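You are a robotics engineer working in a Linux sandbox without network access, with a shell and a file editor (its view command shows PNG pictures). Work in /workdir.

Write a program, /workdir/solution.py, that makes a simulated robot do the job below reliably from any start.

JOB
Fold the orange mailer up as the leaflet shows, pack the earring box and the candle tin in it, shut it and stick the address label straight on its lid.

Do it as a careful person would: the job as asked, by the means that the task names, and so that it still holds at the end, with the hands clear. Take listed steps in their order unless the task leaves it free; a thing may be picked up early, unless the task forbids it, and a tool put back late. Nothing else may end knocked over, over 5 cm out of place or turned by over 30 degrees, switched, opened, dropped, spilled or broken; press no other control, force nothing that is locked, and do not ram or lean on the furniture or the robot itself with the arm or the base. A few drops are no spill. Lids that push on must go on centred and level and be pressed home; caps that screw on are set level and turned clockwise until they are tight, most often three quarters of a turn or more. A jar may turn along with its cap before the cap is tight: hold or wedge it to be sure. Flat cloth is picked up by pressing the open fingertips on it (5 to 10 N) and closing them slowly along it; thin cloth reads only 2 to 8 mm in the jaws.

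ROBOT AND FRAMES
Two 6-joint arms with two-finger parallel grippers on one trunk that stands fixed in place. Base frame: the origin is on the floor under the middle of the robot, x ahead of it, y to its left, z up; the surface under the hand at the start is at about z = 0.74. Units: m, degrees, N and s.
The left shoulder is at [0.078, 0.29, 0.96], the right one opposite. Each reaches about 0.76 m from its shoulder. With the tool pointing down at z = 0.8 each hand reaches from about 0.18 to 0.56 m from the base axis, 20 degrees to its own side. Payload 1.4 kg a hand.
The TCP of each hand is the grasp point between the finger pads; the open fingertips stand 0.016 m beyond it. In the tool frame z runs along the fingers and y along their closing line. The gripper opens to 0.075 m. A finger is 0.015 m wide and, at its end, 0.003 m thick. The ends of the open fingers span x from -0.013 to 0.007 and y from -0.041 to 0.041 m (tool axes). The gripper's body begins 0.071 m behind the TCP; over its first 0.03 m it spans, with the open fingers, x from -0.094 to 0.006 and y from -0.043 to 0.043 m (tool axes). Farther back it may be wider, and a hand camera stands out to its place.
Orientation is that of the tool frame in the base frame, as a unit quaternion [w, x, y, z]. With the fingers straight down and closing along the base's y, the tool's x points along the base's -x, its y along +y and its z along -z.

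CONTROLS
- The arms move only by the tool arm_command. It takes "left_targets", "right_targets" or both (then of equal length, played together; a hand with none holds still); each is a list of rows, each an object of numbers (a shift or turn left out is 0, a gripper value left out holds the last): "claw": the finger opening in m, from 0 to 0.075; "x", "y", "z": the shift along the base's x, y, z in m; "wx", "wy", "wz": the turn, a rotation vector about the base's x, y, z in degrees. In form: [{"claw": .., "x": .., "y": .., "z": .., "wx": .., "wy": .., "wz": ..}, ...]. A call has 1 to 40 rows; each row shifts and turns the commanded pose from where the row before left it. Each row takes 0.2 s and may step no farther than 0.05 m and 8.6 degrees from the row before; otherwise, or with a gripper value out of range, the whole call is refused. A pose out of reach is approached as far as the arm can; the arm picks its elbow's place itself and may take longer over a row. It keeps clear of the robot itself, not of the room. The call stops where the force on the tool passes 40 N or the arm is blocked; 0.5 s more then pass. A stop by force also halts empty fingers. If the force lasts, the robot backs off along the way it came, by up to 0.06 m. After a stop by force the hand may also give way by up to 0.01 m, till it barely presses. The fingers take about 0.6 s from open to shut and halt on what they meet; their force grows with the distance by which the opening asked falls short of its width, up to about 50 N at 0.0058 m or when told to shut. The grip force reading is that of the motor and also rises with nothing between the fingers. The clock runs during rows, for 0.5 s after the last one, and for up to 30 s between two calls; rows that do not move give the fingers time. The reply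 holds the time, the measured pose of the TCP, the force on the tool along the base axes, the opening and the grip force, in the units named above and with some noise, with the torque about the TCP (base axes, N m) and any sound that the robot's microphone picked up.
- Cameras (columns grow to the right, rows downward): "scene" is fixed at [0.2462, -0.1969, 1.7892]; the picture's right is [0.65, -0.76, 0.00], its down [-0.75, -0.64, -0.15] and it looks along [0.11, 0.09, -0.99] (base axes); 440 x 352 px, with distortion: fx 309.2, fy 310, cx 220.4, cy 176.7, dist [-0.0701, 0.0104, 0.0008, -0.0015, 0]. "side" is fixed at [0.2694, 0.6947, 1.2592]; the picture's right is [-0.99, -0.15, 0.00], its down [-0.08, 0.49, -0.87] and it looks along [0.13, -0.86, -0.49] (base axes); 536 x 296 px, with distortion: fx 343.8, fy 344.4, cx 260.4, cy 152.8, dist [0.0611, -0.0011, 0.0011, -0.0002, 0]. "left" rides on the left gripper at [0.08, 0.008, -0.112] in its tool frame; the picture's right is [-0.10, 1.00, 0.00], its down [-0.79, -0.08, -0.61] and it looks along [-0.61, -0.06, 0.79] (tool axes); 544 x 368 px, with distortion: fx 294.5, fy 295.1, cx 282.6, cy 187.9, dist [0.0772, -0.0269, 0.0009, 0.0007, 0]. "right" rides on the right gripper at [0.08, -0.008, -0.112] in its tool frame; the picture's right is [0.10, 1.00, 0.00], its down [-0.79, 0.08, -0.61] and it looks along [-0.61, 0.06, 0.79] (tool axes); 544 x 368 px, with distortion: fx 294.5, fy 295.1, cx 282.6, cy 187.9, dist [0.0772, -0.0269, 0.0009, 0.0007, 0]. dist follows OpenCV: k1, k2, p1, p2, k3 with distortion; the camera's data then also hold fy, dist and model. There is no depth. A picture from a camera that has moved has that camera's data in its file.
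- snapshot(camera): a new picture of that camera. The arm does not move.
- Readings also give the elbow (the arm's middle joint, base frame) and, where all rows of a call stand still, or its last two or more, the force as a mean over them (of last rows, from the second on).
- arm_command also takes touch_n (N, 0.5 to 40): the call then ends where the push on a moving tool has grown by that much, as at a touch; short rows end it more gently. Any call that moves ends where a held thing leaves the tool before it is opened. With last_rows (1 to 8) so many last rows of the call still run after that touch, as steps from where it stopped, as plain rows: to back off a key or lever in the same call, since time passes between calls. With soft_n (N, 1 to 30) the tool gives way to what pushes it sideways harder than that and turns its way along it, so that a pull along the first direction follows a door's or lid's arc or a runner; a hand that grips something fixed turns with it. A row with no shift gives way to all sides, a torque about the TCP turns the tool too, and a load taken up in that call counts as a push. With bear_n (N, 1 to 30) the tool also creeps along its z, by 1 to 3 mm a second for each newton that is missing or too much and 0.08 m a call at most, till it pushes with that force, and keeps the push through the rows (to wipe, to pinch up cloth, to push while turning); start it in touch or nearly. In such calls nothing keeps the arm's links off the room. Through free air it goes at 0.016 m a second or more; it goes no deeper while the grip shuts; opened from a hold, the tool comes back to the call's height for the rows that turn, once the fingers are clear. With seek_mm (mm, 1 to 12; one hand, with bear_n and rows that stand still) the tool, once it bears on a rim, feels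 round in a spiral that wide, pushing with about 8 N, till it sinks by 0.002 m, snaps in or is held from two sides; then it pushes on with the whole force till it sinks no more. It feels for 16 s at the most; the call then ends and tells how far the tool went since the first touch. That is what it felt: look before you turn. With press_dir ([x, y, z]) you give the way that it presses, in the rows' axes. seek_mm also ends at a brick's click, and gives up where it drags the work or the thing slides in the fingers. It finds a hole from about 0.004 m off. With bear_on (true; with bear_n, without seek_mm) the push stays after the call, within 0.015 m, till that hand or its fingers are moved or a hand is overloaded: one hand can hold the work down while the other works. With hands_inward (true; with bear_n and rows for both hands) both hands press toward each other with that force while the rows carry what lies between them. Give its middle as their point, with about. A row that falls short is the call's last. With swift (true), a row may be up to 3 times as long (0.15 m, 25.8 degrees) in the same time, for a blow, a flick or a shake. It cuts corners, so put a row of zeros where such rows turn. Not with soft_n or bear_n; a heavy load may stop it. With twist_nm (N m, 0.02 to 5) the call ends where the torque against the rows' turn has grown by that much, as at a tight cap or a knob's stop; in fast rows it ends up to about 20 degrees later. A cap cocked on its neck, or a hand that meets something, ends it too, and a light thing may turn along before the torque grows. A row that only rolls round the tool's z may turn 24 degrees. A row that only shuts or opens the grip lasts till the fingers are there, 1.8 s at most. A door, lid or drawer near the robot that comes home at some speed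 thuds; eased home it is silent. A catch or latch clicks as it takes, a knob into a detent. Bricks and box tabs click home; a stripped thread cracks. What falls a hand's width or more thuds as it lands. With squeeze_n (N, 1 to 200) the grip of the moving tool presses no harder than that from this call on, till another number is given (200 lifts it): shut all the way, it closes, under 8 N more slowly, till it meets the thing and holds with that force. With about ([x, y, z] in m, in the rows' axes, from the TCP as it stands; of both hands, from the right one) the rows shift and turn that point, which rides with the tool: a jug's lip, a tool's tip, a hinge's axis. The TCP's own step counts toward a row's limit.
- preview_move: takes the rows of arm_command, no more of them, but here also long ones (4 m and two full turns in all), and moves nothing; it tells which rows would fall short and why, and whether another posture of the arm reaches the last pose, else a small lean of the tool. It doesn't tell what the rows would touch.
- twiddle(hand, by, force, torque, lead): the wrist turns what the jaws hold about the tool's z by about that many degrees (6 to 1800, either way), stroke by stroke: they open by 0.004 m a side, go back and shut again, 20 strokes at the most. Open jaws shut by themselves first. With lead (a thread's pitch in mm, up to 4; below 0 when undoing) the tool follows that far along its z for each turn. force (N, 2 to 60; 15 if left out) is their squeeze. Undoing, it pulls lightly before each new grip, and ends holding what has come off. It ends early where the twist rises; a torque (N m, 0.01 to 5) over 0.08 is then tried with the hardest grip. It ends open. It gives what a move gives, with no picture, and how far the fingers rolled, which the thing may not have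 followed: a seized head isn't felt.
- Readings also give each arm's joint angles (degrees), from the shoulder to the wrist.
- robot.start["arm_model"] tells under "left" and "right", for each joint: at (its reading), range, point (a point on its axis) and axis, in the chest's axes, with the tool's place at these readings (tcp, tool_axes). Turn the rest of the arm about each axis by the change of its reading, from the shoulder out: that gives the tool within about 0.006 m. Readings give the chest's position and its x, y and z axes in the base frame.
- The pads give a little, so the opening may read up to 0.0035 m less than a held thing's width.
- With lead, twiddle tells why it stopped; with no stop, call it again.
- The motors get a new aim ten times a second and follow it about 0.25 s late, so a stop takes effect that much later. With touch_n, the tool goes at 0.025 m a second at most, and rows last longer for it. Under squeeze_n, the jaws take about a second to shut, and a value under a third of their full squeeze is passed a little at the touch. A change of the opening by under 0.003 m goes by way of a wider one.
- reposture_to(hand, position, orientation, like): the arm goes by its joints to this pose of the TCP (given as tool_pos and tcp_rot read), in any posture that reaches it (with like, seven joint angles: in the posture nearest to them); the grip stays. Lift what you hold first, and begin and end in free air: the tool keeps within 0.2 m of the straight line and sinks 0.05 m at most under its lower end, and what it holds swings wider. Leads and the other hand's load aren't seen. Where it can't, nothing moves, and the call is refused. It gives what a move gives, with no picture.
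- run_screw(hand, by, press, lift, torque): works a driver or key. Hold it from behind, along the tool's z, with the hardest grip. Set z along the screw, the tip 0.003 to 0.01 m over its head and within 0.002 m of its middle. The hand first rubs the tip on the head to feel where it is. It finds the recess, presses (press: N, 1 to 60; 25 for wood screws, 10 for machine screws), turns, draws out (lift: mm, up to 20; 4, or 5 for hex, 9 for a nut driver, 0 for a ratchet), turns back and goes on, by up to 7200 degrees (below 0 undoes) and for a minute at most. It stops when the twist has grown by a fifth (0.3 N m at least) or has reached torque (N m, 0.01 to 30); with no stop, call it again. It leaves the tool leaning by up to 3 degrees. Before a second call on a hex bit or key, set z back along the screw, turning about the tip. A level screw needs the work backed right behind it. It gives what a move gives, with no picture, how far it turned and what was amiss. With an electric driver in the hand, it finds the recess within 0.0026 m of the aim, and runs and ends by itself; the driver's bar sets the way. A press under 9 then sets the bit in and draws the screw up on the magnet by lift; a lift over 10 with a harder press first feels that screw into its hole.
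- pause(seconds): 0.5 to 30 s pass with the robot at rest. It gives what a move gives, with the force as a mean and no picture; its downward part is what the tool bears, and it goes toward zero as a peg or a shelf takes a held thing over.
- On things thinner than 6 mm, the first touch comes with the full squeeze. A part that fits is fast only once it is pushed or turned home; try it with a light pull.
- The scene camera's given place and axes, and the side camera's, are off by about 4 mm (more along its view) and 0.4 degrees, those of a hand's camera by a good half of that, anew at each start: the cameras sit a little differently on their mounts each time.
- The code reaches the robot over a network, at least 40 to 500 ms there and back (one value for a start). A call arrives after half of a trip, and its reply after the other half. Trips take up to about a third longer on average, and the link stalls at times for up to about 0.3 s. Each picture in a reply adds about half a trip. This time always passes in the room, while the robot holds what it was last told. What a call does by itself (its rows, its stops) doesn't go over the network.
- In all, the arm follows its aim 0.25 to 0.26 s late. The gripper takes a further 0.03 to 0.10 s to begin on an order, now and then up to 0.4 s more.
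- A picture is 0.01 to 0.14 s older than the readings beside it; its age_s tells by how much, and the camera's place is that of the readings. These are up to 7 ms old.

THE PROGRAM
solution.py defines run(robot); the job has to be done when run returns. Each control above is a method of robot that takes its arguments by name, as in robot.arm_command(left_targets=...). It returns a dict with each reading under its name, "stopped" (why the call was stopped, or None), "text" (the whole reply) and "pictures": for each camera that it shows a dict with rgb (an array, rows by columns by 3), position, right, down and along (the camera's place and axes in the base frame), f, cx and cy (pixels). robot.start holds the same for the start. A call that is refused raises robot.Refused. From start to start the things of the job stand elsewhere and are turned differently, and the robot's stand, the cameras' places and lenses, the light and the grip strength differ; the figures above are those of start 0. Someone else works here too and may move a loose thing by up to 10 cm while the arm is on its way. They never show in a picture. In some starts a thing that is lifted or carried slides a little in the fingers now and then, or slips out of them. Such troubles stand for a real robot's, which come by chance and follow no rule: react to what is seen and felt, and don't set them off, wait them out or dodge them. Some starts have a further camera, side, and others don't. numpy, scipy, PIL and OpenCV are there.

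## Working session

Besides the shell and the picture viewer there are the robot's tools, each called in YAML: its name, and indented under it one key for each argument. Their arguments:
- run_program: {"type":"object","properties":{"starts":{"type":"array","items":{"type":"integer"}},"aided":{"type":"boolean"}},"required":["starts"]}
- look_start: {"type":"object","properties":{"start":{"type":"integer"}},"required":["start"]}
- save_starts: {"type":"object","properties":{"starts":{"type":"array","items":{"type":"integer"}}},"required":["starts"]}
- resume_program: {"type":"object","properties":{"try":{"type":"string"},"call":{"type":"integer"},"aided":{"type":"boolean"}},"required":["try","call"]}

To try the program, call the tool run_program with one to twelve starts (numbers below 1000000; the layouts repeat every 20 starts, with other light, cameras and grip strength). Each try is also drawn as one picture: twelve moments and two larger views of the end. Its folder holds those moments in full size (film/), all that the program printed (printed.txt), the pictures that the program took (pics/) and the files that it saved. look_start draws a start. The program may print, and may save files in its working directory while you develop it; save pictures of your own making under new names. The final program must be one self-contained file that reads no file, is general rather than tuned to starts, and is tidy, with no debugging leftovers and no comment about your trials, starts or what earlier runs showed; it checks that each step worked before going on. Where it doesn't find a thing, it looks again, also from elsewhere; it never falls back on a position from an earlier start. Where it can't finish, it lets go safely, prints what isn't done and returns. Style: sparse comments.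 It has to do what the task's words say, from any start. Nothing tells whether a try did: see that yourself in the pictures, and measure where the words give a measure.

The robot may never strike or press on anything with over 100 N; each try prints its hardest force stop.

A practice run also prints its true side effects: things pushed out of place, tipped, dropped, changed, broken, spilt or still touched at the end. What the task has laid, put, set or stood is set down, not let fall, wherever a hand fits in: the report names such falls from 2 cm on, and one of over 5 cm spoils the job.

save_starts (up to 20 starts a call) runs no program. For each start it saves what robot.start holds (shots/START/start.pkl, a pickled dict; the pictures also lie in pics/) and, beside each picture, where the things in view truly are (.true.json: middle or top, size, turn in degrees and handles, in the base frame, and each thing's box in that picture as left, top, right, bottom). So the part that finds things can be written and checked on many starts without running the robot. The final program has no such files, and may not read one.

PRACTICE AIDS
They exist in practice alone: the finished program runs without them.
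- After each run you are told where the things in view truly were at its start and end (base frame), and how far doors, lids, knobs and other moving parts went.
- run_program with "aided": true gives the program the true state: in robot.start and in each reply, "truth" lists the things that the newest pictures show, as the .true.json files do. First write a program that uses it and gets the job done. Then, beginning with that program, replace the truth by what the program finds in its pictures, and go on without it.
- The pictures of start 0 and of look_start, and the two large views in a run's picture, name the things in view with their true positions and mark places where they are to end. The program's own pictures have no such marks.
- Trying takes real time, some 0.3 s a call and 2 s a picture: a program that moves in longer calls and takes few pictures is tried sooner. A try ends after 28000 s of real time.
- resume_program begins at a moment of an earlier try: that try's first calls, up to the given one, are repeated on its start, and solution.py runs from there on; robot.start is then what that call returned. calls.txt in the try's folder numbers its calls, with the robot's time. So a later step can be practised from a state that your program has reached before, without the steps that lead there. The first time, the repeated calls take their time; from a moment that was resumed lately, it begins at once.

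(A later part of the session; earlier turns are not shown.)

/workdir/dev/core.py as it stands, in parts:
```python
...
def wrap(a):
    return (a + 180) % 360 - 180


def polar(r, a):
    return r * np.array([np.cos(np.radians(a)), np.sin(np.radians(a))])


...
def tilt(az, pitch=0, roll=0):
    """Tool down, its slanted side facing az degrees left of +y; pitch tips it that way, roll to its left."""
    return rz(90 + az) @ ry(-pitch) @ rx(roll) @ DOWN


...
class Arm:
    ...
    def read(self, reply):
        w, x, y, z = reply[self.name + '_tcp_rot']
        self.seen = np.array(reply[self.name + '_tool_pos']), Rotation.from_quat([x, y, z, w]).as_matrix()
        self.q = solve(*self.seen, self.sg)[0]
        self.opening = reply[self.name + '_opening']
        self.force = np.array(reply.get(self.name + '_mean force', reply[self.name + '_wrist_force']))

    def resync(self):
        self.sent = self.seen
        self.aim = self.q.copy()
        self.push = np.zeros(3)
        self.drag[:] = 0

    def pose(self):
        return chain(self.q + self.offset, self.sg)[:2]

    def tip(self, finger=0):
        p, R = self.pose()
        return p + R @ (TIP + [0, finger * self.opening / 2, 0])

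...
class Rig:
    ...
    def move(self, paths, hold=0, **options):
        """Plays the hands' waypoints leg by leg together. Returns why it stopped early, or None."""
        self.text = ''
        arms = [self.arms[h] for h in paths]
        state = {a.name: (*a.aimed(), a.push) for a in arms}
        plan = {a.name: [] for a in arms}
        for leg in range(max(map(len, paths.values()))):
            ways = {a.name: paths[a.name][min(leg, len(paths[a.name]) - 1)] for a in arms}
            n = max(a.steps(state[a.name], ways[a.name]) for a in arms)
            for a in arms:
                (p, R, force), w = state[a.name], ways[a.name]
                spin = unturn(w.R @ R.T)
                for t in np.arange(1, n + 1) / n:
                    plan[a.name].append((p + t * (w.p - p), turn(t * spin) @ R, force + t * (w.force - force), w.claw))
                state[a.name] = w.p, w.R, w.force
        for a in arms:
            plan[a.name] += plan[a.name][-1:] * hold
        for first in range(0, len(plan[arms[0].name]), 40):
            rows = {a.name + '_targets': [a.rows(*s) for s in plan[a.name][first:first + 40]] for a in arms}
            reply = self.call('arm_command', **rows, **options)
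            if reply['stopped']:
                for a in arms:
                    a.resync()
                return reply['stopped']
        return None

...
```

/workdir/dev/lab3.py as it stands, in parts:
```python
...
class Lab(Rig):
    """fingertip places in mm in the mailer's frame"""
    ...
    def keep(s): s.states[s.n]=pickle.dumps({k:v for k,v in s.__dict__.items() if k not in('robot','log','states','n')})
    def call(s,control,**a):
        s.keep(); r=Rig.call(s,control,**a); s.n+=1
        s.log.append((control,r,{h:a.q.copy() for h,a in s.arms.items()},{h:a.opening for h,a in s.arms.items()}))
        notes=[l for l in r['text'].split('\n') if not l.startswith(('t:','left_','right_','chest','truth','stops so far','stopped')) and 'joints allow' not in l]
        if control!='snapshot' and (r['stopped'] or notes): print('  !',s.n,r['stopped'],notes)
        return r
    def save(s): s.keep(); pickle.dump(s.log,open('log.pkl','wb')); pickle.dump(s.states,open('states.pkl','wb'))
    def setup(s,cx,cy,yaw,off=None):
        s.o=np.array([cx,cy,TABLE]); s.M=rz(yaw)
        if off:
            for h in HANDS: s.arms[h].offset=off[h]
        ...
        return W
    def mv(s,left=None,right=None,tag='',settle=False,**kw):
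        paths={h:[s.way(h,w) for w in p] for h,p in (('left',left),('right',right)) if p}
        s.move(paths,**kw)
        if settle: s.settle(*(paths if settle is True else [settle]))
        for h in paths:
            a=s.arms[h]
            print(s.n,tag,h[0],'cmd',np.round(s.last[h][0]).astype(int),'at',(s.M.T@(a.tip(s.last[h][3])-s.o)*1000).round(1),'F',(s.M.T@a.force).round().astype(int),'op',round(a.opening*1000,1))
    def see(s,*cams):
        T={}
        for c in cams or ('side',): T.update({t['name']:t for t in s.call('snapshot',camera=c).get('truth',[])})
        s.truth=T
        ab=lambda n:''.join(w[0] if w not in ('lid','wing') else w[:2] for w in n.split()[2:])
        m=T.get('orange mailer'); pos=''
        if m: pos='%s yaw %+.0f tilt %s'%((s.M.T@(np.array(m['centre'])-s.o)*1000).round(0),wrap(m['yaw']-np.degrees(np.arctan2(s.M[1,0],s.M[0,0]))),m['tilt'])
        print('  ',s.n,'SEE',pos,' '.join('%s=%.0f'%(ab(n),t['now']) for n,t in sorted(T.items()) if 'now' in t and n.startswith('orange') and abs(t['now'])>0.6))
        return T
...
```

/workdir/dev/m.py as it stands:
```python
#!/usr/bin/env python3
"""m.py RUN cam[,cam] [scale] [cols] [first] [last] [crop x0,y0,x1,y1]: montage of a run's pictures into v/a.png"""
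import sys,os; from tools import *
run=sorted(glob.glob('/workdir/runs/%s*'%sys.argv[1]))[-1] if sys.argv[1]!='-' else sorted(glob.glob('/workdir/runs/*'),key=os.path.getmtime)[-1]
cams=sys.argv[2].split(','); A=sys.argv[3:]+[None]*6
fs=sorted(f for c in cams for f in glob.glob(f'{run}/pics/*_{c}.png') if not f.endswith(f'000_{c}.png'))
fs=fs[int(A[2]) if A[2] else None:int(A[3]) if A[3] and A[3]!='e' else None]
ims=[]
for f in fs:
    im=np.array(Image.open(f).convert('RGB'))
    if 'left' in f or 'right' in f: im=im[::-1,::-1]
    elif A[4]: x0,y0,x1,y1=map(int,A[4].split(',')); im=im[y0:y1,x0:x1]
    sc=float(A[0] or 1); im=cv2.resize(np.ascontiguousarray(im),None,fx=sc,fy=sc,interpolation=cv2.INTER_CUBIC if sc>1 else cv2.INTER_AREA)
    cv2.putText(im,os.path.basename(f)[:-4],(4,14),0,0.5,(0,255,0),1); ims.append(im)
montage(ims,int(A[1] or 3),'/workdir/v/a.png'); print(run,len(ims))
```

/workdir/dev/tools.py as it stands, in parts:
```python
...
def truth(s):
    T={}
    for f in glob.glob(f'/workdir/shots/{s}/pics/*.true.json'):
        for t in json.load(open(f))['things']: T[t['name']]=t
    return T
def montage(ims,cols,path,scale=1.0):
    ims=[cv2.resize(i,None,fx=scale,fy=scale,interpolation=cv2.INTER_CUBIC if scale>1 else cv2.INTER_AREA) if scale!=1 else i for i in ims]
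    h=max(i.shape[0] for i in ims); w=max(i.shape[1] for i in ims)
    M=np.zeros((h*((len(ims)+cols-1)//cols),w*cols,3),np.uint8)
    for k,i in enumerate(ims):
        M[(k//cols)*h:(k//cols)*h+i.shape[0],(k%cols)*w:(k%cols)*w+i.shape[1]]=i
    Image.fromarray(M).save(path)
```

```bash
cd /workdir/dev; python - <<'E'
import pickle,numpy as np,cv2
from tools import *
L=pickle.load(open('../runs/015_start17/log.pkl','rb'))
for i,(c,r,q,o) in enumerate(L[17:26]):
    T={t['name']:t for t in r.get('truth',[])}
    print(i+18,c,len(T),T.get('orange mailer front wall',{}).get('now'),T.get('orange mailer',{}).get('centre'),r.get('t'))
fs=sorted(glob.glob('../runs/015_start17/pics/*_right.png'))
a=np.array(Image.open(fs[2]))[::-1,::-1][150:240,180:340]
b=np.array(Image.open('../runs/013_start17/pics/011_left.png'))[::-1,::-1][160:250,170:330]
c=np.array(Image.open('../runs/014_start17/pics/009_left.png'))[::-1,::-1][160:250,170:330]
d=np.array(Image.open('../runs/014_start17/pics/016_left.png'))[::-1,::-1][160:250,170:330]
montage([np.ascontiguousarray((255*(x/255)**0.6).astype(np.uint8)) for x in (a,b,c,d)],2,'../v/a.png',4)
E
```

```text
18 arm_command 16 -0.1 [0.367, -0.043, 0.742] 32.8
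19 arm_command 16 -0.1 [0.367, -0.043, 0.742] 33.7
20 arm_command 16 -0.0 [0.367, -0.043, 0.742] 36.9
21 arm_command 16 -0.0 [0.367, -0.043, 0.742] 39.9
22 arm_command 16 1.2 [0.367, -0.043, 0.742] 42.1
23 snapshot 16 1.2 [0.367, -0.043, 0.742] None
24 arm_command 16 1.2 [0.367, -0.042, 0.742] 45.7
25 snapshot 16 1.2 [0.367, -0.042, 0.742] None
26 arm_command 16 1.2 [0.367, -0.042, 0.742] 46.9
```

View /workdir/v/a.png

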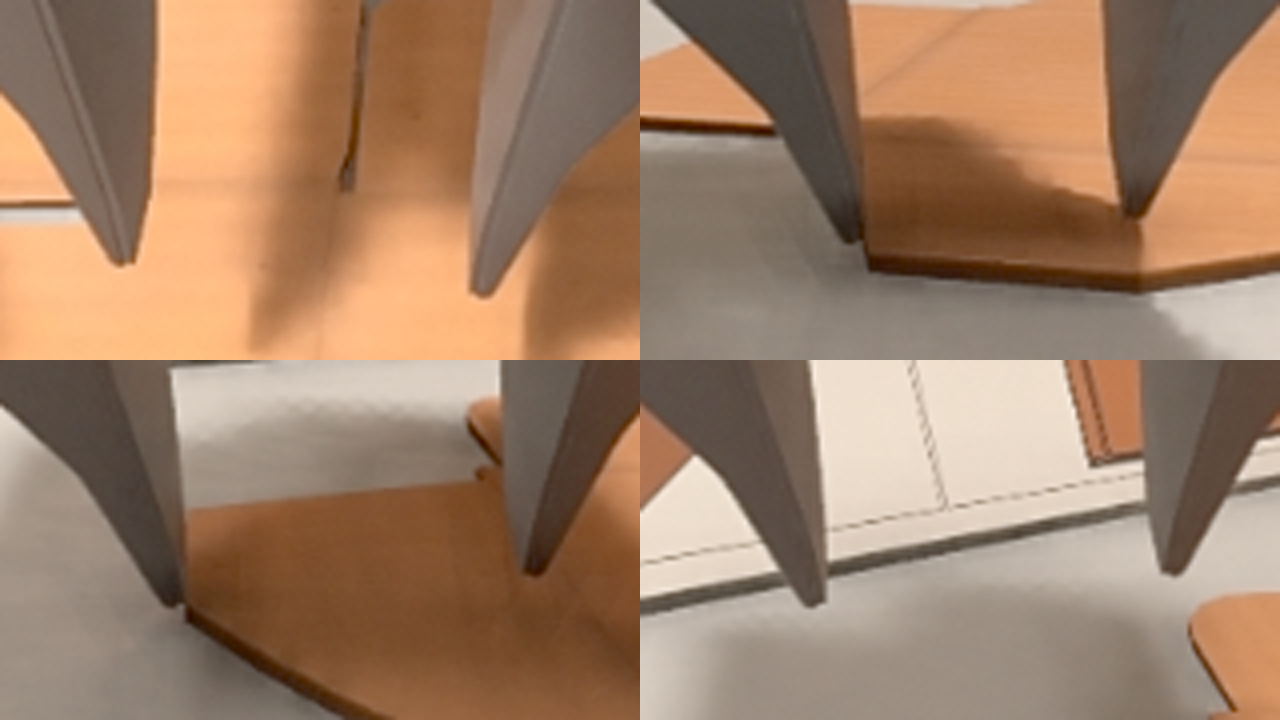

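```bash
cd /workdir; python - <<'E'
s=open('dev/lab3.py').read()
s=s.replace("        s.log.append((control","        if 'truth' in r: s.truth={t['name']:t for t in r['truth']}\n        s.log.append((control")
s=s.replace("def mv(s,left=None,right=None,tag='',settle=False,**kw):","def mv(s,left=None,right=None,tag='',settle=False,**kw):")
s=s.replace("        for h in paths:\n            a=s.arms[h]\n","        for h in paths if tag else ():\n            a=s.arms[h]\n")
s=s.replace("round(a.opening*1000,1))\n","round(a.opening*1000,1),s.state() if h==list(paths)[-1] else '')\n")
a=s.index("    def see(");
s=s[:a]+'''    def ang(s,n): return s.truth.get('orange mailer '+n,{}).get('now',np.nan)
    def state(s):
        T=s.truth; ab=lambda n:''.join(w[0] if w not in ('lid','wing') else w[:2] for w in n.split()[2:])
        m=T.get('orange mailer'); pos=''
        if m: pos='%s y%+.0f t%s'%((s.M.T@(np.array(m['centre'])-s.o)*1000).round().astype(int),wrap(m['yaw']-np.degrees(np.arctan2(s.M[1,0],s.M[0,0]))),m['tilt'])
        return '| '+pos+' '+' '.join('%s=%.0f'%(ab(n),t['now']) for n,t in sorted(T.items()) if 'now' in t and n.startswith('orange') and abs(t['now'])>0.9)
    def see(s,*cams):
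        T={}
        for c in cams or ('side',): s.call('snapshot',camera=c); T.update(s.truth)
        s.truth=T; print('  ',s.n,'SEE',s.state())
        return T
    def track(s,*cams):
        m=(s.see(*cams) if cams else s.truth)['orange mailer']; s.setup(*m['centre'][:2],m['yaw'])
    def pause(s,t): s.call('pause',seconds=t)
'''
open('dev/lab3.py','w').write(s)
E
cat > solution.py <<'E'
import sys; sys.path.insert(0,'/workdir/dev')
from lab3 import *
def run(robot):
    L=Lab(robot,'015',7)
    try:
        L.track('side')
        A=tilt(-120,20,-20)
        for roll,F,v in ((8,3,60),(8,5,60),(8,8,60),(8,12,60),(15,5,60),(15,8,60),(25,5,60),(25,8,60),(4,5,60),(8,5,20),(8,5,200),(15,12,200)):
            B=tilt(-90,0,roll)
            L.mv(left=[((-20,40,15),A,2,0,N,150)],right=[((35,-120,30),B,70,-1,N,150),((35,-120,10),)])
            L.mv(left=[((-20,40,3),N,N,N,N,30),(N,N,N,N,(0,0,-15))],right=[((35,-120,-1),N,N,N,N,30),(N,N,N,N,(0,0,-2))])
            L.mv(right=[((35,-108,-1),N,N,N,(0,0,-2),40),(N,N,N,N,(0,F,-2))])
            a=L.arms['right']; p0=L.M.T@(a.tip(-1)-L.o)*1000; r0=np.degrees(np.arcsin((L.M.T@a.pose()[1])[2,1]))
            L.mv(right=[((35,-106,16),N,N,N,(0,F,1),v)])
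            a1=L.ang('front wall'); p1=L.M.T@(a.tip(-1)-L.o)*1000; L.pause(2); a2=L.ang('front wall')
            L.mv(right=[((35,-106,16),N,N,N,N,150),((35,-125,16),)],left=[((-20,40,3),),((-20,40,15),)])
            print(roll,F,v,'push',p0.round(1),'roll',r0.round(1),'lift',p1.round(1),'angle',a1,a2,'rest',L.ang('front wall'),L.state())
            if L.ang('front wall')>1.5: L.mv(left=[((-20,-90,40),),((-20,-90,3),N,N,N,N,40),(N,N,N,N,(0,0,-8)),((-20,-90,30),)])
            L.track()
    finally: L.save()
E
```

```text
(no output)
```

resume_program:
  try: "015_start17"
  call: 7
  aided: true

```text
start 17: the program ran to its end; ended at 167 s after 73 calls; force stops 0; side effects: none; picture: runs/016_start17/film.png
truly, at the start (base frame, m): orange mailer middle [0.376, -0.01, 0.741], turned -97.0 degrees; earring box middle [0.351, 0.301, 0.748], turned -130.0 degrees; orange mailer inside top [0.38, -0.011, 0.743], turned -97.0 degrees; candle tin middle [0.451, 0.268, 0.748], turned -139.0 degrees; address label middle [0.388, -0.325, 0.815], turned -88.0 degrees; orange mailer right front ear middle [0.285, -0.102, 0.741], turned to -0.0 degrees (shut 90.0, open 0.0); orange mailer front wall middle [0.296, 0.0, 0.741], turned to 0.0 degrees (shut 90.0, open 0.0); orange mailer right outer wall middle [0.362, -0.122, 0.741], turned to -0.0 degrees (shut 90.0, open 0.0); orange mailer right wall top middle [0.358, -0.154, 0.741], turned to -0.0 degrees (shut 90.0, open 0.0); orange mailer right inner wall middle [0.354, -0.185, 0.741], turned to -0.0 degrees (shut 90.0, open 0.0); orange mailer left inner wall middle [0.398, 0.165, 0.741], turned to -0.0 degrees (shut 90.0, open 0.0); orange mailer left wall top middle [0.394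, 0.134, 0.741], turned to -0.0 degrees (shut 90.0, open 0.0); orange mailer left front ear middle [0.31, 0.101, 0.741], turned to -0.0 degrees (shut 90.0, open 0.0); orange mailer left outer wall middle [0.39, 0.102, 0.741], turned to -0.0 degrees (shut 90.0, open 0.0); orange mailer right back ear middle [0.442, -0.121, 0.741], turned to 0.0 degrees (shut 90.0, open 0.0); orange mailer back wall middle [0.456, -0.02, 0.741], turned to -0.0 degrees (shut 90.0, open 0.0)
truly, at the end (base frame, m): orange mailer middle [0.367, -0.044, 0.742], turned -27.0 degrees; earring box middle [0.351, 0.301, 0.748], turned -130.0 degrees; orange mailer inside top [0.369, -0.04, 0.743], turned -27.0 degrees; candle tin middle [0.451, 0.268, 0.748], turned -139.0 degrees; address label middle [0.388, -0.325, 0.815], turned -88.0 degrees; orange mailer left back ear middle [0.311, 0.073, 0.742], turned to 0.0 degrees (shut 90.0, open 0.0); orange mailer right wall top middle [0.497, -0.109, 0.742], turned to 0.0 degrees (shut 90.0, open 0.0); orange mailer left lid wing middle [0.356, 0.141, 0.742], turned to 0.0 degrees (shut 90.0, open 0.0); orange mailer right outer wall middle [0.468, -0.094, 0.742], turned to 0.1 degrees (shut 90.0, open 0.0); orange mailer right inner wall middle [0.525, -0.123, 0.742], turned to -0.0 degrees (shut 90.0, open 0.0); orange mailer right front ear middle [0.423, -0.16, 0.742], turned to -0.0 degrees (shut 90.0, open 0.0); orange mailer back wall middle [0.403, 0.028, 0.742], turned to -0.1 degrees (shut 90.0, open 0.0); orange mailer left outer wall middle [0.267, 0.007, 0.742], turned to -0.0 degrees (shut 90.0, open 0.0); orange mailer lid middle [0.439, 0.099, 0.742], turned to 0.0 degrees (shut 90.0, open 0.0); orange mailer left wall top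 middle [0.238, 0.021, 0.742], turned to 0.0 degrees (shut 90.0, open 0.0); orange mailer right back ear middle [0.494, -0.019, 0.742], turned to 0.1 degrees (shut 90.0, open 0.0)
truly, parts that move: orange mailer right front ear turns from 90 (shut) to 0 (open) degrees: -0 at the start, -0.1 to -0 on the way, -0 at the end; orange mailer front wall turns from 90 (shut) to 0 (open) degrees: 0 at the start, 0 to 0 on the way, 0 at the end; orange mailer right outer wall turns from 90 (shut) to 0 (open) degrees: -0 at the start, -0 to 0.1 on the way, 0.1 at the end; orange mailer right wall top turns from 90 (shut) to 0 (open) degrees: -0 at the start, -0 to -0 on the way, 0 at the end; orange mailer right inner wall turns from 90 (shut) to 0 (open) degrees: -0 at the start, -0 to -0 on the way, -0 at the end; orange mailer left inner wall turns from 90 (shut) to 0 (open) degrees: -0 at the start, -0 to -0 on the way, 0 at the end; orange mailer left wall top turns from 90 (shut) to 0 (open) degrees: -0 at the start, -0 to -0 on the way, 0 at the end; orange mailer left front ear turns from 90 (shut) to 0 (open) degrees: -0 at the start, -0 to -0 on the way, -0 at the end
   8 SEE | [0 0 2] y+0 t0 
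8 3 60 push [169.8 -16.9  64.2] roll 5.3 lift [173.2  -8.1  82.2] angle nan nan rest nan | [0 0 2] y+0 t0 
8 5 60 push [172.8  -7.3  66.6] roll 6.2 lift [175.6   3.8  86.2] angle nan nan rest nan | [0 0 2] y+0 t0 
8 8 60 push [177.8   9.3  72.7] roll 7.6 lift [181.   18.7  92.2] angle nan nan rest nan | [0 0 2] y+0 t0 
8 12 60 push [184.4  30.1  81.1] roll 9.2 lift [187.8  39.7 100.1] angle nan nan rest nan | [0 0 2] y+0 t0 
15 5 60 push [172.8 -11.2  69. ] roll 10.4 lift [178.3   0.1  89.9] angle nan nan rest nan | [0 0 2] y+0 t0 
15 8 60 push [177.7   3.4  76.1] roll 11.5 lift [182.1  15.   96.8] angle nan nan rest nan | [0 0 2] y+0 t0 
25 5 60 push [172.  -16.2  70.2] roll 16.0 lift [178.3  -3.1  95.4] angle nan nan rest nan | [0 0 2] y+0 t0 
25 8 60 push [176.8  -4.   78.7] roll 16.7 lift [182.9   7.5  98.8] angle nan nan rest nan | [0 0 2] y+0 t0 
4 5 60 push [173.3  -6.   64. ] roll 3.4 lift [176.4   2.   80.4] angle nan nan rest nan | [0 0 2] y+0 t0 
8 5 20 push [174.1  -8.   65.8] roll 6.2 lift [177.4   2.3  84.3] angle nan nan rest nan | [0 0 2] y+0 t0 
8 5 200 push [172.9  -8.3  65.9] roll 5.9 lift [177.4  -1.   81.9] angle nan nan rest nan | [0 0 2] y+0 t0 
15 12 200 push [184.8  24.4  85.9] roll 12.6 lift [188.3  32.2 102. ] angle nan nan rest nan | [0 0 2] y+0 t0
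```

```bash
cd /workdir; python - <<'E'
s=open('dev/lab3.py').read()
s=s.replace("        s.keep(); r=Rig.call","        if control!='arm_command': s.keep()\n        r=Rig.call")
s=s.replace("    def save(s)","    def move(s,*a,**k): s.keep(); return Rig.move(s,*a,**k)\n    def save(s)")
open('dev/lab3.py','w').write(s)
E
sed -i "s/Lab(robot,'015',7)/Lab(robot,'015',6)/; s/L.track('side')/L.track('side','right')/" solution.py
```

```text
(no output)
```

resume_program:
  try: "015_start17"
  call: 6
  aided: true

```text
start 17: the program ran to its end; ended at 169 s after 74 calls; force stops 0; side effects: none; picture: runs/017_start17/film.png
truly, at the start (base frame, m): orange mailer middle [0.376, -0.01, 0.741], turned -97.0 degrees; earring box middle [0.351, 0.301, 0.748], turned -130.0 degrees; orange mailer inside top [0.38, -0.011, 0.743], turned -97.0 degrees; candle tin middle [0.451, 0.268, 0.748], turned -139.0 degrees; address label middle [0.388, -0.325, 0.815], turned -88.0 degrees; orange mailer right front ear middle [0.285, -0.102, 0.741], turned to -0.0 degrees (shut 90.0, open 0.0); orange mailer front wall middle [0.296, 0.0, 0.741], turned to 0.0 degrees (shut 90.0, open 0.0); orange mailer right outer wall middle [0.362, -0.122, 0.741], turned to -0.0 degrees (shut 90.0, open 0.0); orange mailer right wall top middle [0.358, -0.154, 0.741], turned to -0.0 degrees (shut 90.0, open 0.0); orange mailer right inner wall middle [0.354, -0.185, 0.741], turned to -0.0 degrees (shut 90.0, open 0.0); orange mailer left inner wall middle [0.398, 0.165, 0.741], turned to -0.0 degrees (shut 90.0, open 0.0); orange mailer left wall top middle [0.394, 0.134, 0.741], turned to -0.0 degrees (shut 90.0, open 0.0); orange mailer left front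 ear middle [0.31, 0.101, 0.741], turned to -0.0 degrees (shut 90.0, open 0.0); orange mailer left outer wall middle [0.39, 0.102, 0.741], turned to -0.0 degrees (shut 90.0, open 0.0); orange mailer right back ear middle [0.442, -0.121, 0.741], turned to 0.0 degrees (shut 90.0, open 0.0); orange mailer back wall middle [0.456, -0.02, 0.741], turned to -0.0 degrees (shut 90.0, open 0.0)
truly, at the end (base frame, m): orange mailer middle [0.375, -0.039, 0.741], turned -23.0 degrees; earring box middle [0.351, 0.301, 0.748], turned -130.0 degrees; orange mailer inside top [0.376, -0.035, 0.743], turned -23.0 degrees; candle tin middle [0.451, 0.268, 0.748], turned -139.0 degrees; address label middle [0.388, -0.325, 0.815], turned -88.0 degrees; orange mailer back wall middle [0.406, 0.036, 0.742], turned to 0.0 degrees (shut 90.0, open 0.0); orange mailer front wall middle [0.344, -0.113, 0.742], turned to 0.6 degrees (shut 90.0, open 0.0); orange mailer right front ear middle [0.439, -0.151, 0.742], turned to 0.0 degrees (shut 90.0, open 0.0); orange mailer left back ear middle [0.311, 0.074, 0.742], turned to 0.1 degrees (shut 90.0, open 0.0); orange mailer left outer wall middle [0.271, 0.005, 0.742], turned to 0.6 degrees (shut 90.0, open 0.0); orange mailer lid middle [0.436, 0.109, 0.742], turned to 0.2 degrees (shut 90.0, open 0.0); orange mailer right back ear middle [0.5, -0.005, 0.742], turned to 0.3 degrees (shut 90.0, open 0.0); orange mailer left lid wing middle [0.35, 0.145, 0.742], turned to 0.1 degrees (shut 90.0, open 0.0); orange mailer right outer wall middle [0.479, -0.082, 0.742], turned to 0.6 degrees (shut 90.0, open 0.0); orange mailer left wall top middle [0.241, 0.017, 0.742], turned to -0.0 degrees (shut 90.0, open 0.0); orange mailer left front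 ear middle [0.25, -0.072, 0.742], turned to 0.1 degrees (shut 90.0, open 0.0)
truly, parts that move: orange mailer right front ear turns from 90 (shut) to 0 (open) degrees: -0 at the start, -0.1 to -0 on the way, 0 at the end; orange mailer front wall turns from 90 (shut) to 0 (open) degrees: 0 at the start, -0.1 to 4.2 on the way, 0.6 at the end; orange mailer right outer wall turns from 90 (shut) to 0 (open) degrees: -0 at the start, -0 to 1 on the way, 0.6 at the end; orange mailer right wall top turns from 90 (shut) to 0 (open) degrees: -0 at the start, -0 to -0 on the way, -0 at the end; orange mailer right inner wall turns from 90 (shut) to 0 (open) degrees: -0 at the start, -0 to -0 on the way, -0 at the end; orange mailer left inner wall turns from 90 (shut) to 0 (open) degrees: -0 at the start, -0 to -0 on the way, -0 at the end; orange mailer left wall top turns from 90 (shut) to 0 (open) degrees: -0 at the start, -0 to -0 on the way, -0 at the end; orange mailer left front ear turns from 90 (shut) to 0 (open) degrees: -0 at the start, -0 to 0.1 on the way, 0.1 at the end
   8 SEE | [-18  16   2] y-27 t0 
8 3 60 push [  32.9 -110.1   -3.4] roll 7.1 lift [ 42.4 -90.4  23. ] angle 1.2 1.2 rest 1.2 | [0 0 2] y+0 t0 fw=1
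8 5 60 push [  34.7 -109.5   -3.2] roll 7.5 lift [  35.5 -107.3   17.8] angle 3.0 3.0 rest 0.9 | [0 1 2] y+0 t0 
8 8 60 push [  35.8 -109.3   -2.8] roll 7.3 lift [  36.8 -107.4   18.4] angle 3.1 3.2 rest 0.8 | [0 0 1] y+0 t0 
8 12 60 push [  40.3 -105.8   -2.2] roll 7.9 lift [  42.9 -101.9   20.4] angle 4.0 4.0 rest 0.7 | [2 3 2] y+2 t0 
15 5 60 push [  36.1 -109.6   -1.5] roll 14.4 lift [  36.7 -108.2   16.6] angle 2.0 2.0 rest 1.0 | [0 0 2] y+0 t0 fw=1
15 8 60 push [  37.3 -109.    -2.3] roll 14.8 lift [  38.2 -107.1   19.2] angle 2.5 2.5 rest 0.9 | [0 0 2] y+1 t0 
25 5 60 push [  36.7 -110.6   -2.8] roll 24.2 lift [  37.5 -108.8   16.8] angle 2.1 2.1 rest 1.1 | [0 0 2] y+0 t0 fw=1
25 8 60 push [  36.7 -109.8   -1.7] roll 24.1 lift [ 51.8 -75.4  31.8] angle 1.2 1.2 rest 1.2 | [1 0 2] y+0 t0 fw=1
4 5 60 push [  35.9 -110.4   -2.6] roll 3.0 lift [  36.6 -108.5   18.3] angle 2.2 2.2 rest 1.0 | [0 0 2] y+0 t0 fw=1
8 5 20 push [  34.3 -110.3   -3.3] roll 7.1 lift [  35.1 -108.5   18.4] angle 2.2 2.2 rest 1.0 | [0 0 2] y+0 t0 fw=1
8 5 200 push [  34.4 -110.3   -2.3] roll 6.9 lift [  35.1 -108.9   16.8] angle 2.0 2.0 rest 1.0 | [ 0 -1  2] y+0 t0 fw=1
15 12 200 push [  37.9 -105.7   -1.6] roll 14.6 lift [  40.2 -102.6   20.3] angle 4.0 4.2 rest 0.6 | [2 4 1] y+1 t0
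```

```bash
cd /workdir
cat > solution.py <<'E'
import sys; sys.path.insert(0,'/workdir/dev')
from lab3 import *
def run(robot):
    L=Lab(robot,'015',6)
    try:
        L.track('side','right')
        A=tilt(-110,15,-35); B=tilt(-90,0,10)
        L.mv(left=[((-35,-28,40),A,2,0,N,150),((-35,-28,15),)],right=[((45,-120,40),B,40,-1,N,150),((45,-120,10),)])
        L.mv(left=[((-35,-28,3),N,N,N,N,30),(N,N,N,N,(0,0,-15))],right=[((45,-120,-1),N,N,N,N,30),(N,N,N,N,(0,0,-2))],tag='down')
        L.mv(right=[((45,-108,-1),N,N,N,(0,0,-2),40),(N,N,N,N,(0,6,-2))],tag='push')
        for a in (10,20,30,45,60,75,90,105,120):
            y,z=polar(np.interp(a,(0,40,80),(57,57,48)),a); fy,fz=polar(np.interp(a,(0,30,70),(6,6,0)),-a)+polar(min(a/10,3),90-a)
            L.mv(right=[((45,-51.5-y,z),N,N,N,(0,fy,fz),50)],hold=2,tag=str(a))
        L.see('right','side')
        L.mv(right=[(N,),((45,-75,45),),((45,-75,80),)],tag='off')
        L.see('side')
    finally: L.save()
E
```

```text
(no output)
```

resume_program:
  try: "015_start17"
  call: 6
  aided: true

```text
start 17: the program ran to its end; ended at 38 s after 18 calls; force stops 0; side effects: order box is still touched; picture: runs/018_start17/film.png
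truly, at the start (base frame, m): orange mailer middle [0.376, -0.01, 0.741], turned -97.0 degrees; earring box middle [0.351, 0.301, 0.748], turned -130.0 degrees; orange mailer inside top [0.38, -0.011, 0.743], turned -97.0 degrees; candle tin middle [0.451, 0.268, 0.748], turned -139.0 degrees; address label middle [0.388, -0.325, 0.815], turned -88.0 degrees; orange mailer right front ear middle [0.285, -0.102, 0.741], turned to -0.0 degrees (shut 90.0, open 0.0); orange mailer front wall middle [0.296, 0.0, 0.741], turned to 0.0 degrees (shut 90.0, open 0.0); orange mailer right outer wall middle [0.362, -0.122, 0.741], turned to -0.0 degrees (shut 90.0, open 0.0); orange mailer right wall top middle [0.358, -0.154, 0.741], turned to -0.0 degrees (shut 90.0, open 0.0); orange mailer right inner wall middle [0.354, -0.185, 0.741], turned to -0.0 degrees (shut 90.0, open 0.0); orange mailer left inner wall middle [0.398, 0.165, 0.741], turned to -0.0 degrees (shut 90.0, open 0.0); orange mailer left wall top middle [0.394, 0.134, 0.741], turned to -0.0 degrees (shut 90.0, open 0.0); orange mailer left front ear middle [0.31, 0.101, 0.741], turned to -0.0 degrees (shut 90.0, open 0.0); orange mailer left outer wall middle [0.39, 0.102, 0.741], turned to -0.0 degrees (shut 90.0, open 0.0); orange mailer right back ear middle [0.442, -0.121, 0.741], turned to 0.0 degrees (shut 90.0, open 0.0); orange mailer back wall middle [0.456, -0.02, 0.741], turned to -0.0 degrees (shut 90.0, open 0.0)
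truly, at the end (base frame, m): orange mailer middle [0.367, -0.044, 0.741], turned -27.0 degrees; earring box middle [0.351, 0.301, 0.748], turned -130.0 degrees; orange mailer inside top [0.369, -0.041, 0.743], turned -27.0 degrees; candle tin middle [0.451, 0.268, 0.748], turned -139.0 degrees; address label middle [0.388, -0.325, 0.815], turned -88.0 degrees; orange mailer front wall middle [0.331, -0.116, 0.742], turned to 0.7 degrees (shut 90.0, open 0.0); orange mailer left outer wall middle [0.266, 0.006, 0.741], turned to 0.0 degrees (shut 90.0, open 0.0); orange mailer left front ear middle [0.24, -0.069, 0.742], turned to 0.1 degrees (shut 90.0, open 0.0); orange mailer back wall middle [0.403, 0.028, 0.741], turned to 0.0 degrees (shut 90.0, open 0.0); orange mailer left wall top middle [0.237, 0.02, 0.742], turned to 0.0 degrees (shut 90.0, open 0.0); orange mailer left back ear middle [0.311, 0.072, 0.741], turned to 0.0 degrees (shut 90.0, open 0.0); orange mailer right front ear middle [0.423, -0.161, 0.742], turned to 0.0 degrees (shut 90.0, open 0.0); orange mailer right outer wall middle [0.467, -0.095, 0.742], turned to 0.0 degrees (shut 90.0, open 0.0); orange mailer left inner wall middle [0.209, 0.034, 0.742], turned to 0.0 degrees (shut 90.0, open 0.0); orange mailer right wall top middle [0.496, -0.109, 0.742], turned to -0.0 degrees (shut 90.0, open 0.0); orange mailer right back ear middle [0.494, -0.02, 0.742], turned to 0.1 degrees (shut 90.0, open 0.0)
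truly, parts that move: orange mailer right front ear turns from 90 (shut) to 0 (open) degrees: -0 at the start, -0 to -0 on the way, 0 at the end; orange mailer front wall turns from 90 (shut) to 0 (open) degrees: 0 at the start, 0 to 0.7 on the way, 0.7 at the end; orange mailer right outer wall turns from 90 (shut) to 0 (open) degrees: -0 at the start, -0 to 0.1 on the way, 0 at the end; orange mailer right wall top turns from 90 (shut) to 0 (open) degrees: -0 at the start, -0 to -0 on the way, -0 at the end; orange mailer right inner wall turns from 90 (shut) to 0 (open) degrees: -0 at the start, -0 to -0 on the way, -0 at the end; orange mailer left inner wall turns from 90 (shut) to 0 (open) degrees: -0 at the start, -0 to -0 on the way, 0 at the end; orange mailer left wall top turns from 90 (shut) to 0 (open) degrees: -0 at the start, -0 to -0 on the way, 0 at the end; orange mailer left front ear turns from 90 (shut) to 0 (open) degrees: -0 at the start, -0 to 0.1 on the way, 0.1 at the end
   8 SEE | [-18  16   2] y-27 t0 
10 down l cmd [-35 -28   3] at [-32.5 -26.5   6.7] F [ 1  3 17] op 1.2 
10 down r cmd [  45 -120   -1] at [  43.1 -122.5   -3.2] F [0 1 1] op 39.8 | [0 0 1] y+0 t0 
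11 push r cmd [  45 -108   -1] at [  42.8 -110.4   -3.1] F [-1 -5  0] op 40.1 | [0 0 1] y+0 t0 
12 10 r cmd [  45 -108   10] at [ 55.4 -82.5  20.6] F [ 0 -1 -1] op 39.9 | [0 0 1] y+0 t0 
13 20 r cmd [  45 -105   19] at [ 57.9 -76.1  29.2] F [ 1 -1 -1] op 39.9 | [0 0 1] y+0 t0 
14 30 r cmd [  45 -101   28] at [ 57.  -69.5  38.9] F [ 0 -1 -2] op 39.9 | [0 0 1] y+0 t0 
15 45 r cmd [ 45 -91  40] at [ 53.3 -67.4  47.8] F [ 0 -1 -1] op 39.9 | [0 0 1] y+0 t0 
16 60 r cmd [ 45 -78  45] at [ 51.2 -61.1  50.7] F [-1 -2  0] op 39.9 | [0 0 1] y+0 t0 
17 75 r cmd [ 45 -64  47] at [ 52.2 -58.5  52.5] F [-1 -5  0] op 39.8 | [0 0 1] y+0 t0 
18 90 r cmd [ 45 -52  48] at [ 55.3 -48.3  51.9] F [ 0 -5  0] op 39.7 | [0 0 1] y+0 t0 
19 105 r cmd [ 45 -39  46] at [ 55.6 -46.3  51.4] F [ 1 -8  3] op 39.2 | [0 0 1] y+0 t0 
  ! 20 None ['right hand out of reach, approached as far as the arm can: row 1 (row 1: the arm would meet the other arm; short by 0.005 m and 0.0 degrees)']
20 120 r cmd [ 45 -28  42] at [ 55.7 -45.9  51.4] F [ 2 -8  3] op 39.2 | [0 0 1] y+0 t0 
   22 SEE | [0 0 1] y+0 t0 
23 off r cmd [ 45 -75  80] at [ 47.  -85.6  87.1] F [ 0  0 -1] op 39.8 | [0 0 1] y+0 t0 
   24 SEE | [0 0 1] y+0 t0
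```

```bash
cd /workdir/dev; python m.py - right,side 0.9 3 -3
```

```text
/workdir/runs/018_start17 3
```

View /workdir/v/a.png

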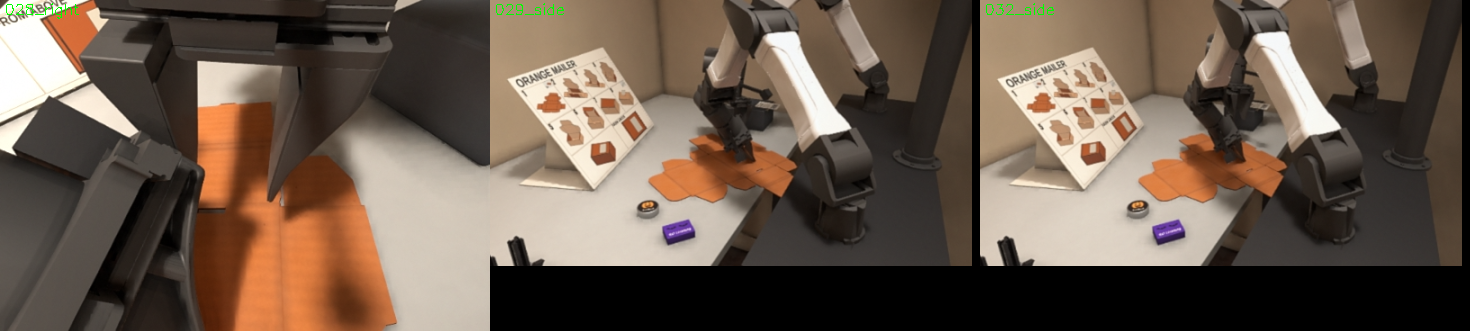

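```bash
cd /workdir; cat > solution.py <<'E'
import sys; sys.path.insert(0,'/workdir/dev')
from lab3 import *
def run(robot):
    L=Lab(robot,'015',6)
    try:
        L.track('side','right')
        A=tilt(-110,15,-35)
        for roll,F,v in ((8,8,30),(8,12,30),(8,16,30),(4,12,30),(15,12,30),(8,12,200),(8,20,100)):
            B=tilt(-90,0,roll)
            L.mv(left=[((-40,-25,15),A,2,0,N,150)],right=[((45,-120,30),B,60,-1,N,150),((45,-120,10),)])
            L.mv(left=[((-40,-25,3),N,N,N,N,30),(N,N,N,N,(0,0,-22),60)],right=[((45,-120,-1),N,N,N,N,30),(N,N,N,N,(0,0,-2))])
            L.mv(right=[((45,-108,-1),N,N,N,(0,0,-2),40),(N,N,N,N,(0,F,-2),80)])
            a=L.arms['right']; out=[]
            for an in (0,5,10,18,28):
                y,z=polar(57,an); fy,fz=polar(F,-an)+polar(min(an/5,2),90-an)
                if an: L.mv(right=[((45,-51.5-y,z),N,N,N,(0,fy,fz),v)],hold=2)
                p=L.M.T@(a.tip(-1)-L.o)*1000; f=L.M.T@a.force
                out.append('(%.0f %.0f|%.0f %.0f|%.1f)'%(*p[1:],*f[1:],L.ang('front wall')))
                if an and L.ang('front wall')<1.5: break
            L.mv(right=[(N,N,N,N,N,150),((45,-125,25),)],left=[((-40,-25,3),),((-40,-25,15),)])
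            print(roll,F,v,*out,'rest',L.state())
            if L.ang('front wall')>2.5: break
            L.track()
    finally: L.save()
E
```

```text
(no output)
```

resume_program:
  try: "015_start17"
  call: 6
  aided: true

```text
start 17: the program ran to its end; ended at 79 s after 37 calls; force stops 0; side effects: order box is still touched; picture: runs/019_start17/film.png
truly, at the start (base frame, m): orange mailer middle [0.376, -0.01, 0.741], turned -97.0 degrees; earring box middle [0.351, 0.301, 0.748], turned -130.0 degrees; orange mailer inside top [0.38, -0.011, 0.743], turned -97.0 degrees; candle tin middle [0.451, 0.268, 0.748], turned -139.0 degrees; address label middle [0.388, -0.325, 0.815], turned -88.0 degrees; orange mailer right front ear middle [0.285, -0.102, 0.741], turned to -0.0 degrees (shut 90.0, open 0.0); orange mailer front wall middle [0.296, 0.0, 0.741], turned to 0.0 degrees (shut 90.0, open 0.0); orange mailer right outer wall middle [0.362, -0.122, 0.741], turned to -0.0 degrees (shut 90.0, open 0.0); orange mailer right wall top middle [0.358, -0.154, 0.741], turned to -0.0 degrees (shut 90.0, open 0.0); orange mailer right inner wall middle [0.354, -0.185, 0.741], turned to -0.0 degrees (shut 90.0, open 0.0); orange mailer left inner wall middle [0.398, 0.165, 0.741], turned to -0.0 degrees (shut 90.0, open 0.0); orange mailer left wall top middle [0.394, 0.134, 0.741], turned to -0.0 degrees (shut 90.0, open 0.0); orange mailer left front ear middle [0.31, 0.101, 0.741], turned to -0.0 degrees (shut 90.0, open 0.0); orange mailer left outer wall middle [0.39, 0.102, 0.741], turned to -0.0 degrees (shut 90.0, open 0.0); orange mailer right back ear middle [0.442, -0.121, 0.741], turned to 0.0 degrees (shut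 90.0, open 0.0); orange mailer back wall middle [0.456, -0.02, 0.741], turned to -0.0 degrees (shut 90.0, open 0.0)
truly, at the end (base frame, m): orange mailer middle [0.368, -0.038, 0.741], turned -19.0 degrees; earring box middle [0.351, 0.301, 0.748], turned -130.0 degrees; orange mailer inside top [0.369, -0.035, 0.743], turned -19.0 degrees; candle tin middle [0.451, 0.268, 0.748], turned -139.0 degrees; address label middle [0.388, -0.325, 0.815], turned -88.0 degrees; orange mailer front wall middle [0.341, -0.114, 0.742], turned to 0.1 degrees (shut 90.0, open 0.0); orange mailer right front ear middle [0.438, -0.147, 0.742], turned to 0.9 degrees (shut 90.0, open 0.0); orange mailer left outer wall middle [0.262, -0.001, 0.742], turned to 0.3 degrees (shut 90.0, open 0.0); orange mailer left front ear middle [0.245, -0.079, 0.742], turned to 0.4 degrees (shut 90.0, open 0.0); orange mailer back wall middle [0.395, 0.038, 0.742], turned to 0.1 degrees (shut 90.0, open 0.0); orange mailer left wall top middle [0.231, 0.01, 0.742], turned to 0.0 degrees (shut 90.0, open 0.0); orange mailer left back ear middle [0.298, 0.07, 0.742], turned to 0.3 degrees (shut 90.0, open 0.0); orange mailer right outer wall middle [0.474, -0.076, 0.742], turned to 0.5 degrees (shut 90.0, open 0.0); orange mailer right wall top middle [0.504, -0.087, 0.742], turned to -0.2 degrees (shut 90.0, open 0.0); orange mailer left inner wall middle [0.202, 0.02, 0.742], turned to 0.0 degrees (shut 90.0, open 0.0); orange mailer right inner wall middle [0.534, -0.097, 0.742], turned to -0.1 degrees (shut 90.0, open 0.0)
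truly, parts that move: orange mailer right front ear turns from 90 (shut) to 0 (open) degrees: -0 at the start, -0 to 0.9 on the way, 0.9 at the end; orange mailer front wall turns from 90 (shut) to 0 (open) degrees: 0 at the start, 0 to 1.1 on the way, 0.1 at the end; orange mailer right outer wall turns from 90 (shut) to 0 (open) degrees: -0 at the start, -0 to 0.9 on the way, 0.5 at the end; orange mailer right wall top turns from 90 (shut) to 0 (open) degrees: -0 at the start, -0.2 to -0 on the way, -0.2 at the end; orange mailer right inner wall turns from 90 (shut) to 0 (open) degrees: -0 at the start, -0.1 to -0 on the way, -0.1 at the end; orange mailer left inner wall turns from 90 (shut) to 0 (open) degrees: -0 at the start, -0 to -0 on the way, 0 at the end; orange mailer left wall top turns from 90 (shut) to 0 (open) degrees: -0 at the start, -0 to -0 on the way, 0 at the end; orange mailer left front ear turns from 90 (shut) to 0 (open) degrees: -0 at the start, -0 to 0.4 on the way, 0.4 at the end
   8 SEE | [-18  16   2] y-27 t0 
8 8 30 (-110 -2|-8 0|0.2) (-71 18|-1 -2|0.8) rest | [ 0 -1  1] y+1 t0 
8 12 30 (-107 -2|-10 -0|0.8) (-52 25|-0 -1|1.1) rest | [0 1 1] y+1 t0 fw=1
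  ! 21 None ['right hand out of reach, approached as far as the arm can: row 8 (row 8: the arm would meet the other arm; short by 0.004 m and 1.0 degrees)']
  ! 22 None ['right hand out of reach, approached as far as the arm can: row 1 (row 1: the arm would meet the other arm; short by 0.016 m and 2.0 degrees)']
8 16 30 (-48 8|-1 -1|0.0) (-45 9|-2 -1|0.0) rest | [0 3 1] y+3 t0 
4 12 30 (-108 -4|-10 8|0.0) (-108 -3|-7 1|0.0) rest | [-1  1  1] y+0 t0 
15 12 30 (-109 -4|-9 7|0.0) (-108 -3|-6 1|0.0) rest | [0 0 1] y+1 t0 
8 12 200 (-125 -5|-11 11|0.0) (-108 -3|-6 1|0.0) rest | [0 1 1] y+0 t0 
  ! 41 None ['right hand out of reach, approached as far as the arm can: row 9 (row 9: the arm would meet the other arm; short by 0.014 m and 3.0 degrees)']
  ! 42 None ['right hand out of reach, approached as far as the arm can: row 1 (row 1: the arm would meet the other arm; short by 0.022 m and 2.0 degrees)']
8 20 100 (-106 -4|-11 7|0.0) (-106 -4|-12 8|0.0) rest | [1 1 1] y+2 t0
```

```bash
cd /workdir; python - <<'E'
s=open('dev/core.py').read()
s=s.replace("""            if reply['stopped']:
                for a in arms:
                    a.resync()
                return reply['stopped']""","""            if reply['stopped'] or 'out of reach' in reply['text']:
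                for a in arms:
                    a.resync()
                return reply['stopped'] or 'out of reach'""")
open('dev/core.py','w').write(s)
E
cat > solution.py <<'E'
import sys; sys.path.insert(0,'/workdir/dev')
from lab3 import *
def run(robot):
    L=Lab(robot,'015',6)
    try:
        L.track('side','right'); a=L.arms['right']
        A=tilt(-110,15,-35)
        def rd():
            p=L.M.T@(a.tip(-1)-L.o)*1000; f=L.M.T@a.force
            return '(%.1f %.1f|%.1f %.1f|%.1f %.1f)'%(*p[1:],*f[1:],L.ang('front wall'),L.ang('back wall'))
        for roll,F in ((8,8),(5,10),(14,8)):
            B=tilt(-90,0,roll)
            L.mv(left=[((-40,-20,15),A,2,0,N,150)],right=[((45,-120,30),B,60,-1,N,150),((45,-120,10),)])
            L.mv(left=[((-40,-20,3),N,N,N,N,30),(N,N,N,N,(0,0,-20),60)],right=[((45,-120,-3),N,N,N,N,30),(N,N,N,N,(0,0,-2))])
            L.mv(right=[((45,-108,-3),N,N,N,(0,0,-2),40),(N,N,N,N,(0,F,-2),80)],hold=2); out=[rd()]
            for z in range(-1,22,2):
                L.mv(right=[((45,-108,z),N,N,N,(0,F,0),30)],hold=2); out.append(rd())
                if (L.M.T@(a.tip(-1)-L.o))[1]>-0.098: break
            L.mv(right=[(N,N,N,N,N,150),((45,-125,25),)],left=[((-40,-20,3),),((-40,-20,15),)])
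            print(roll,F,*out,'rest',L.state()); L.track()
        B=tilt(-90,0,8)
        L.mv(left=[((-10,85,15),A,2,0,N,150)],right=[((25,-120,30),B,50,-1,N,150),((25,-120,10),)])
        L.mv(left=[((-10,85,3),N,N,N,N,30),(N,N,N,N,(0,0,-20),60)],right=[((25,-120,-3),N,N,N,N,30),(N,N,N,N,(0,0,-2))])
        L.mv(right=[((25,-108,-3),N,N,N,(0,0,-2),40),(N,N,N,N,(0,7,-2),80)],hold=2); print(rd())
        for an in (3,6,10,15,20,30,40,50,60):
            y,z=polar(158,an); fy,fz=polar(7,-an)
            L.mv(right=[((25,51.5-y,z),N,N,N,(0,fy,fz),50)],hold=2); print(an,rd(),L.truth['orange mailer']['tilt'])
            if an>5 and L.ang('back wall')<2: break
        L.see('right','side')
    finally: L.save()
E
```

```text
(no output)
```

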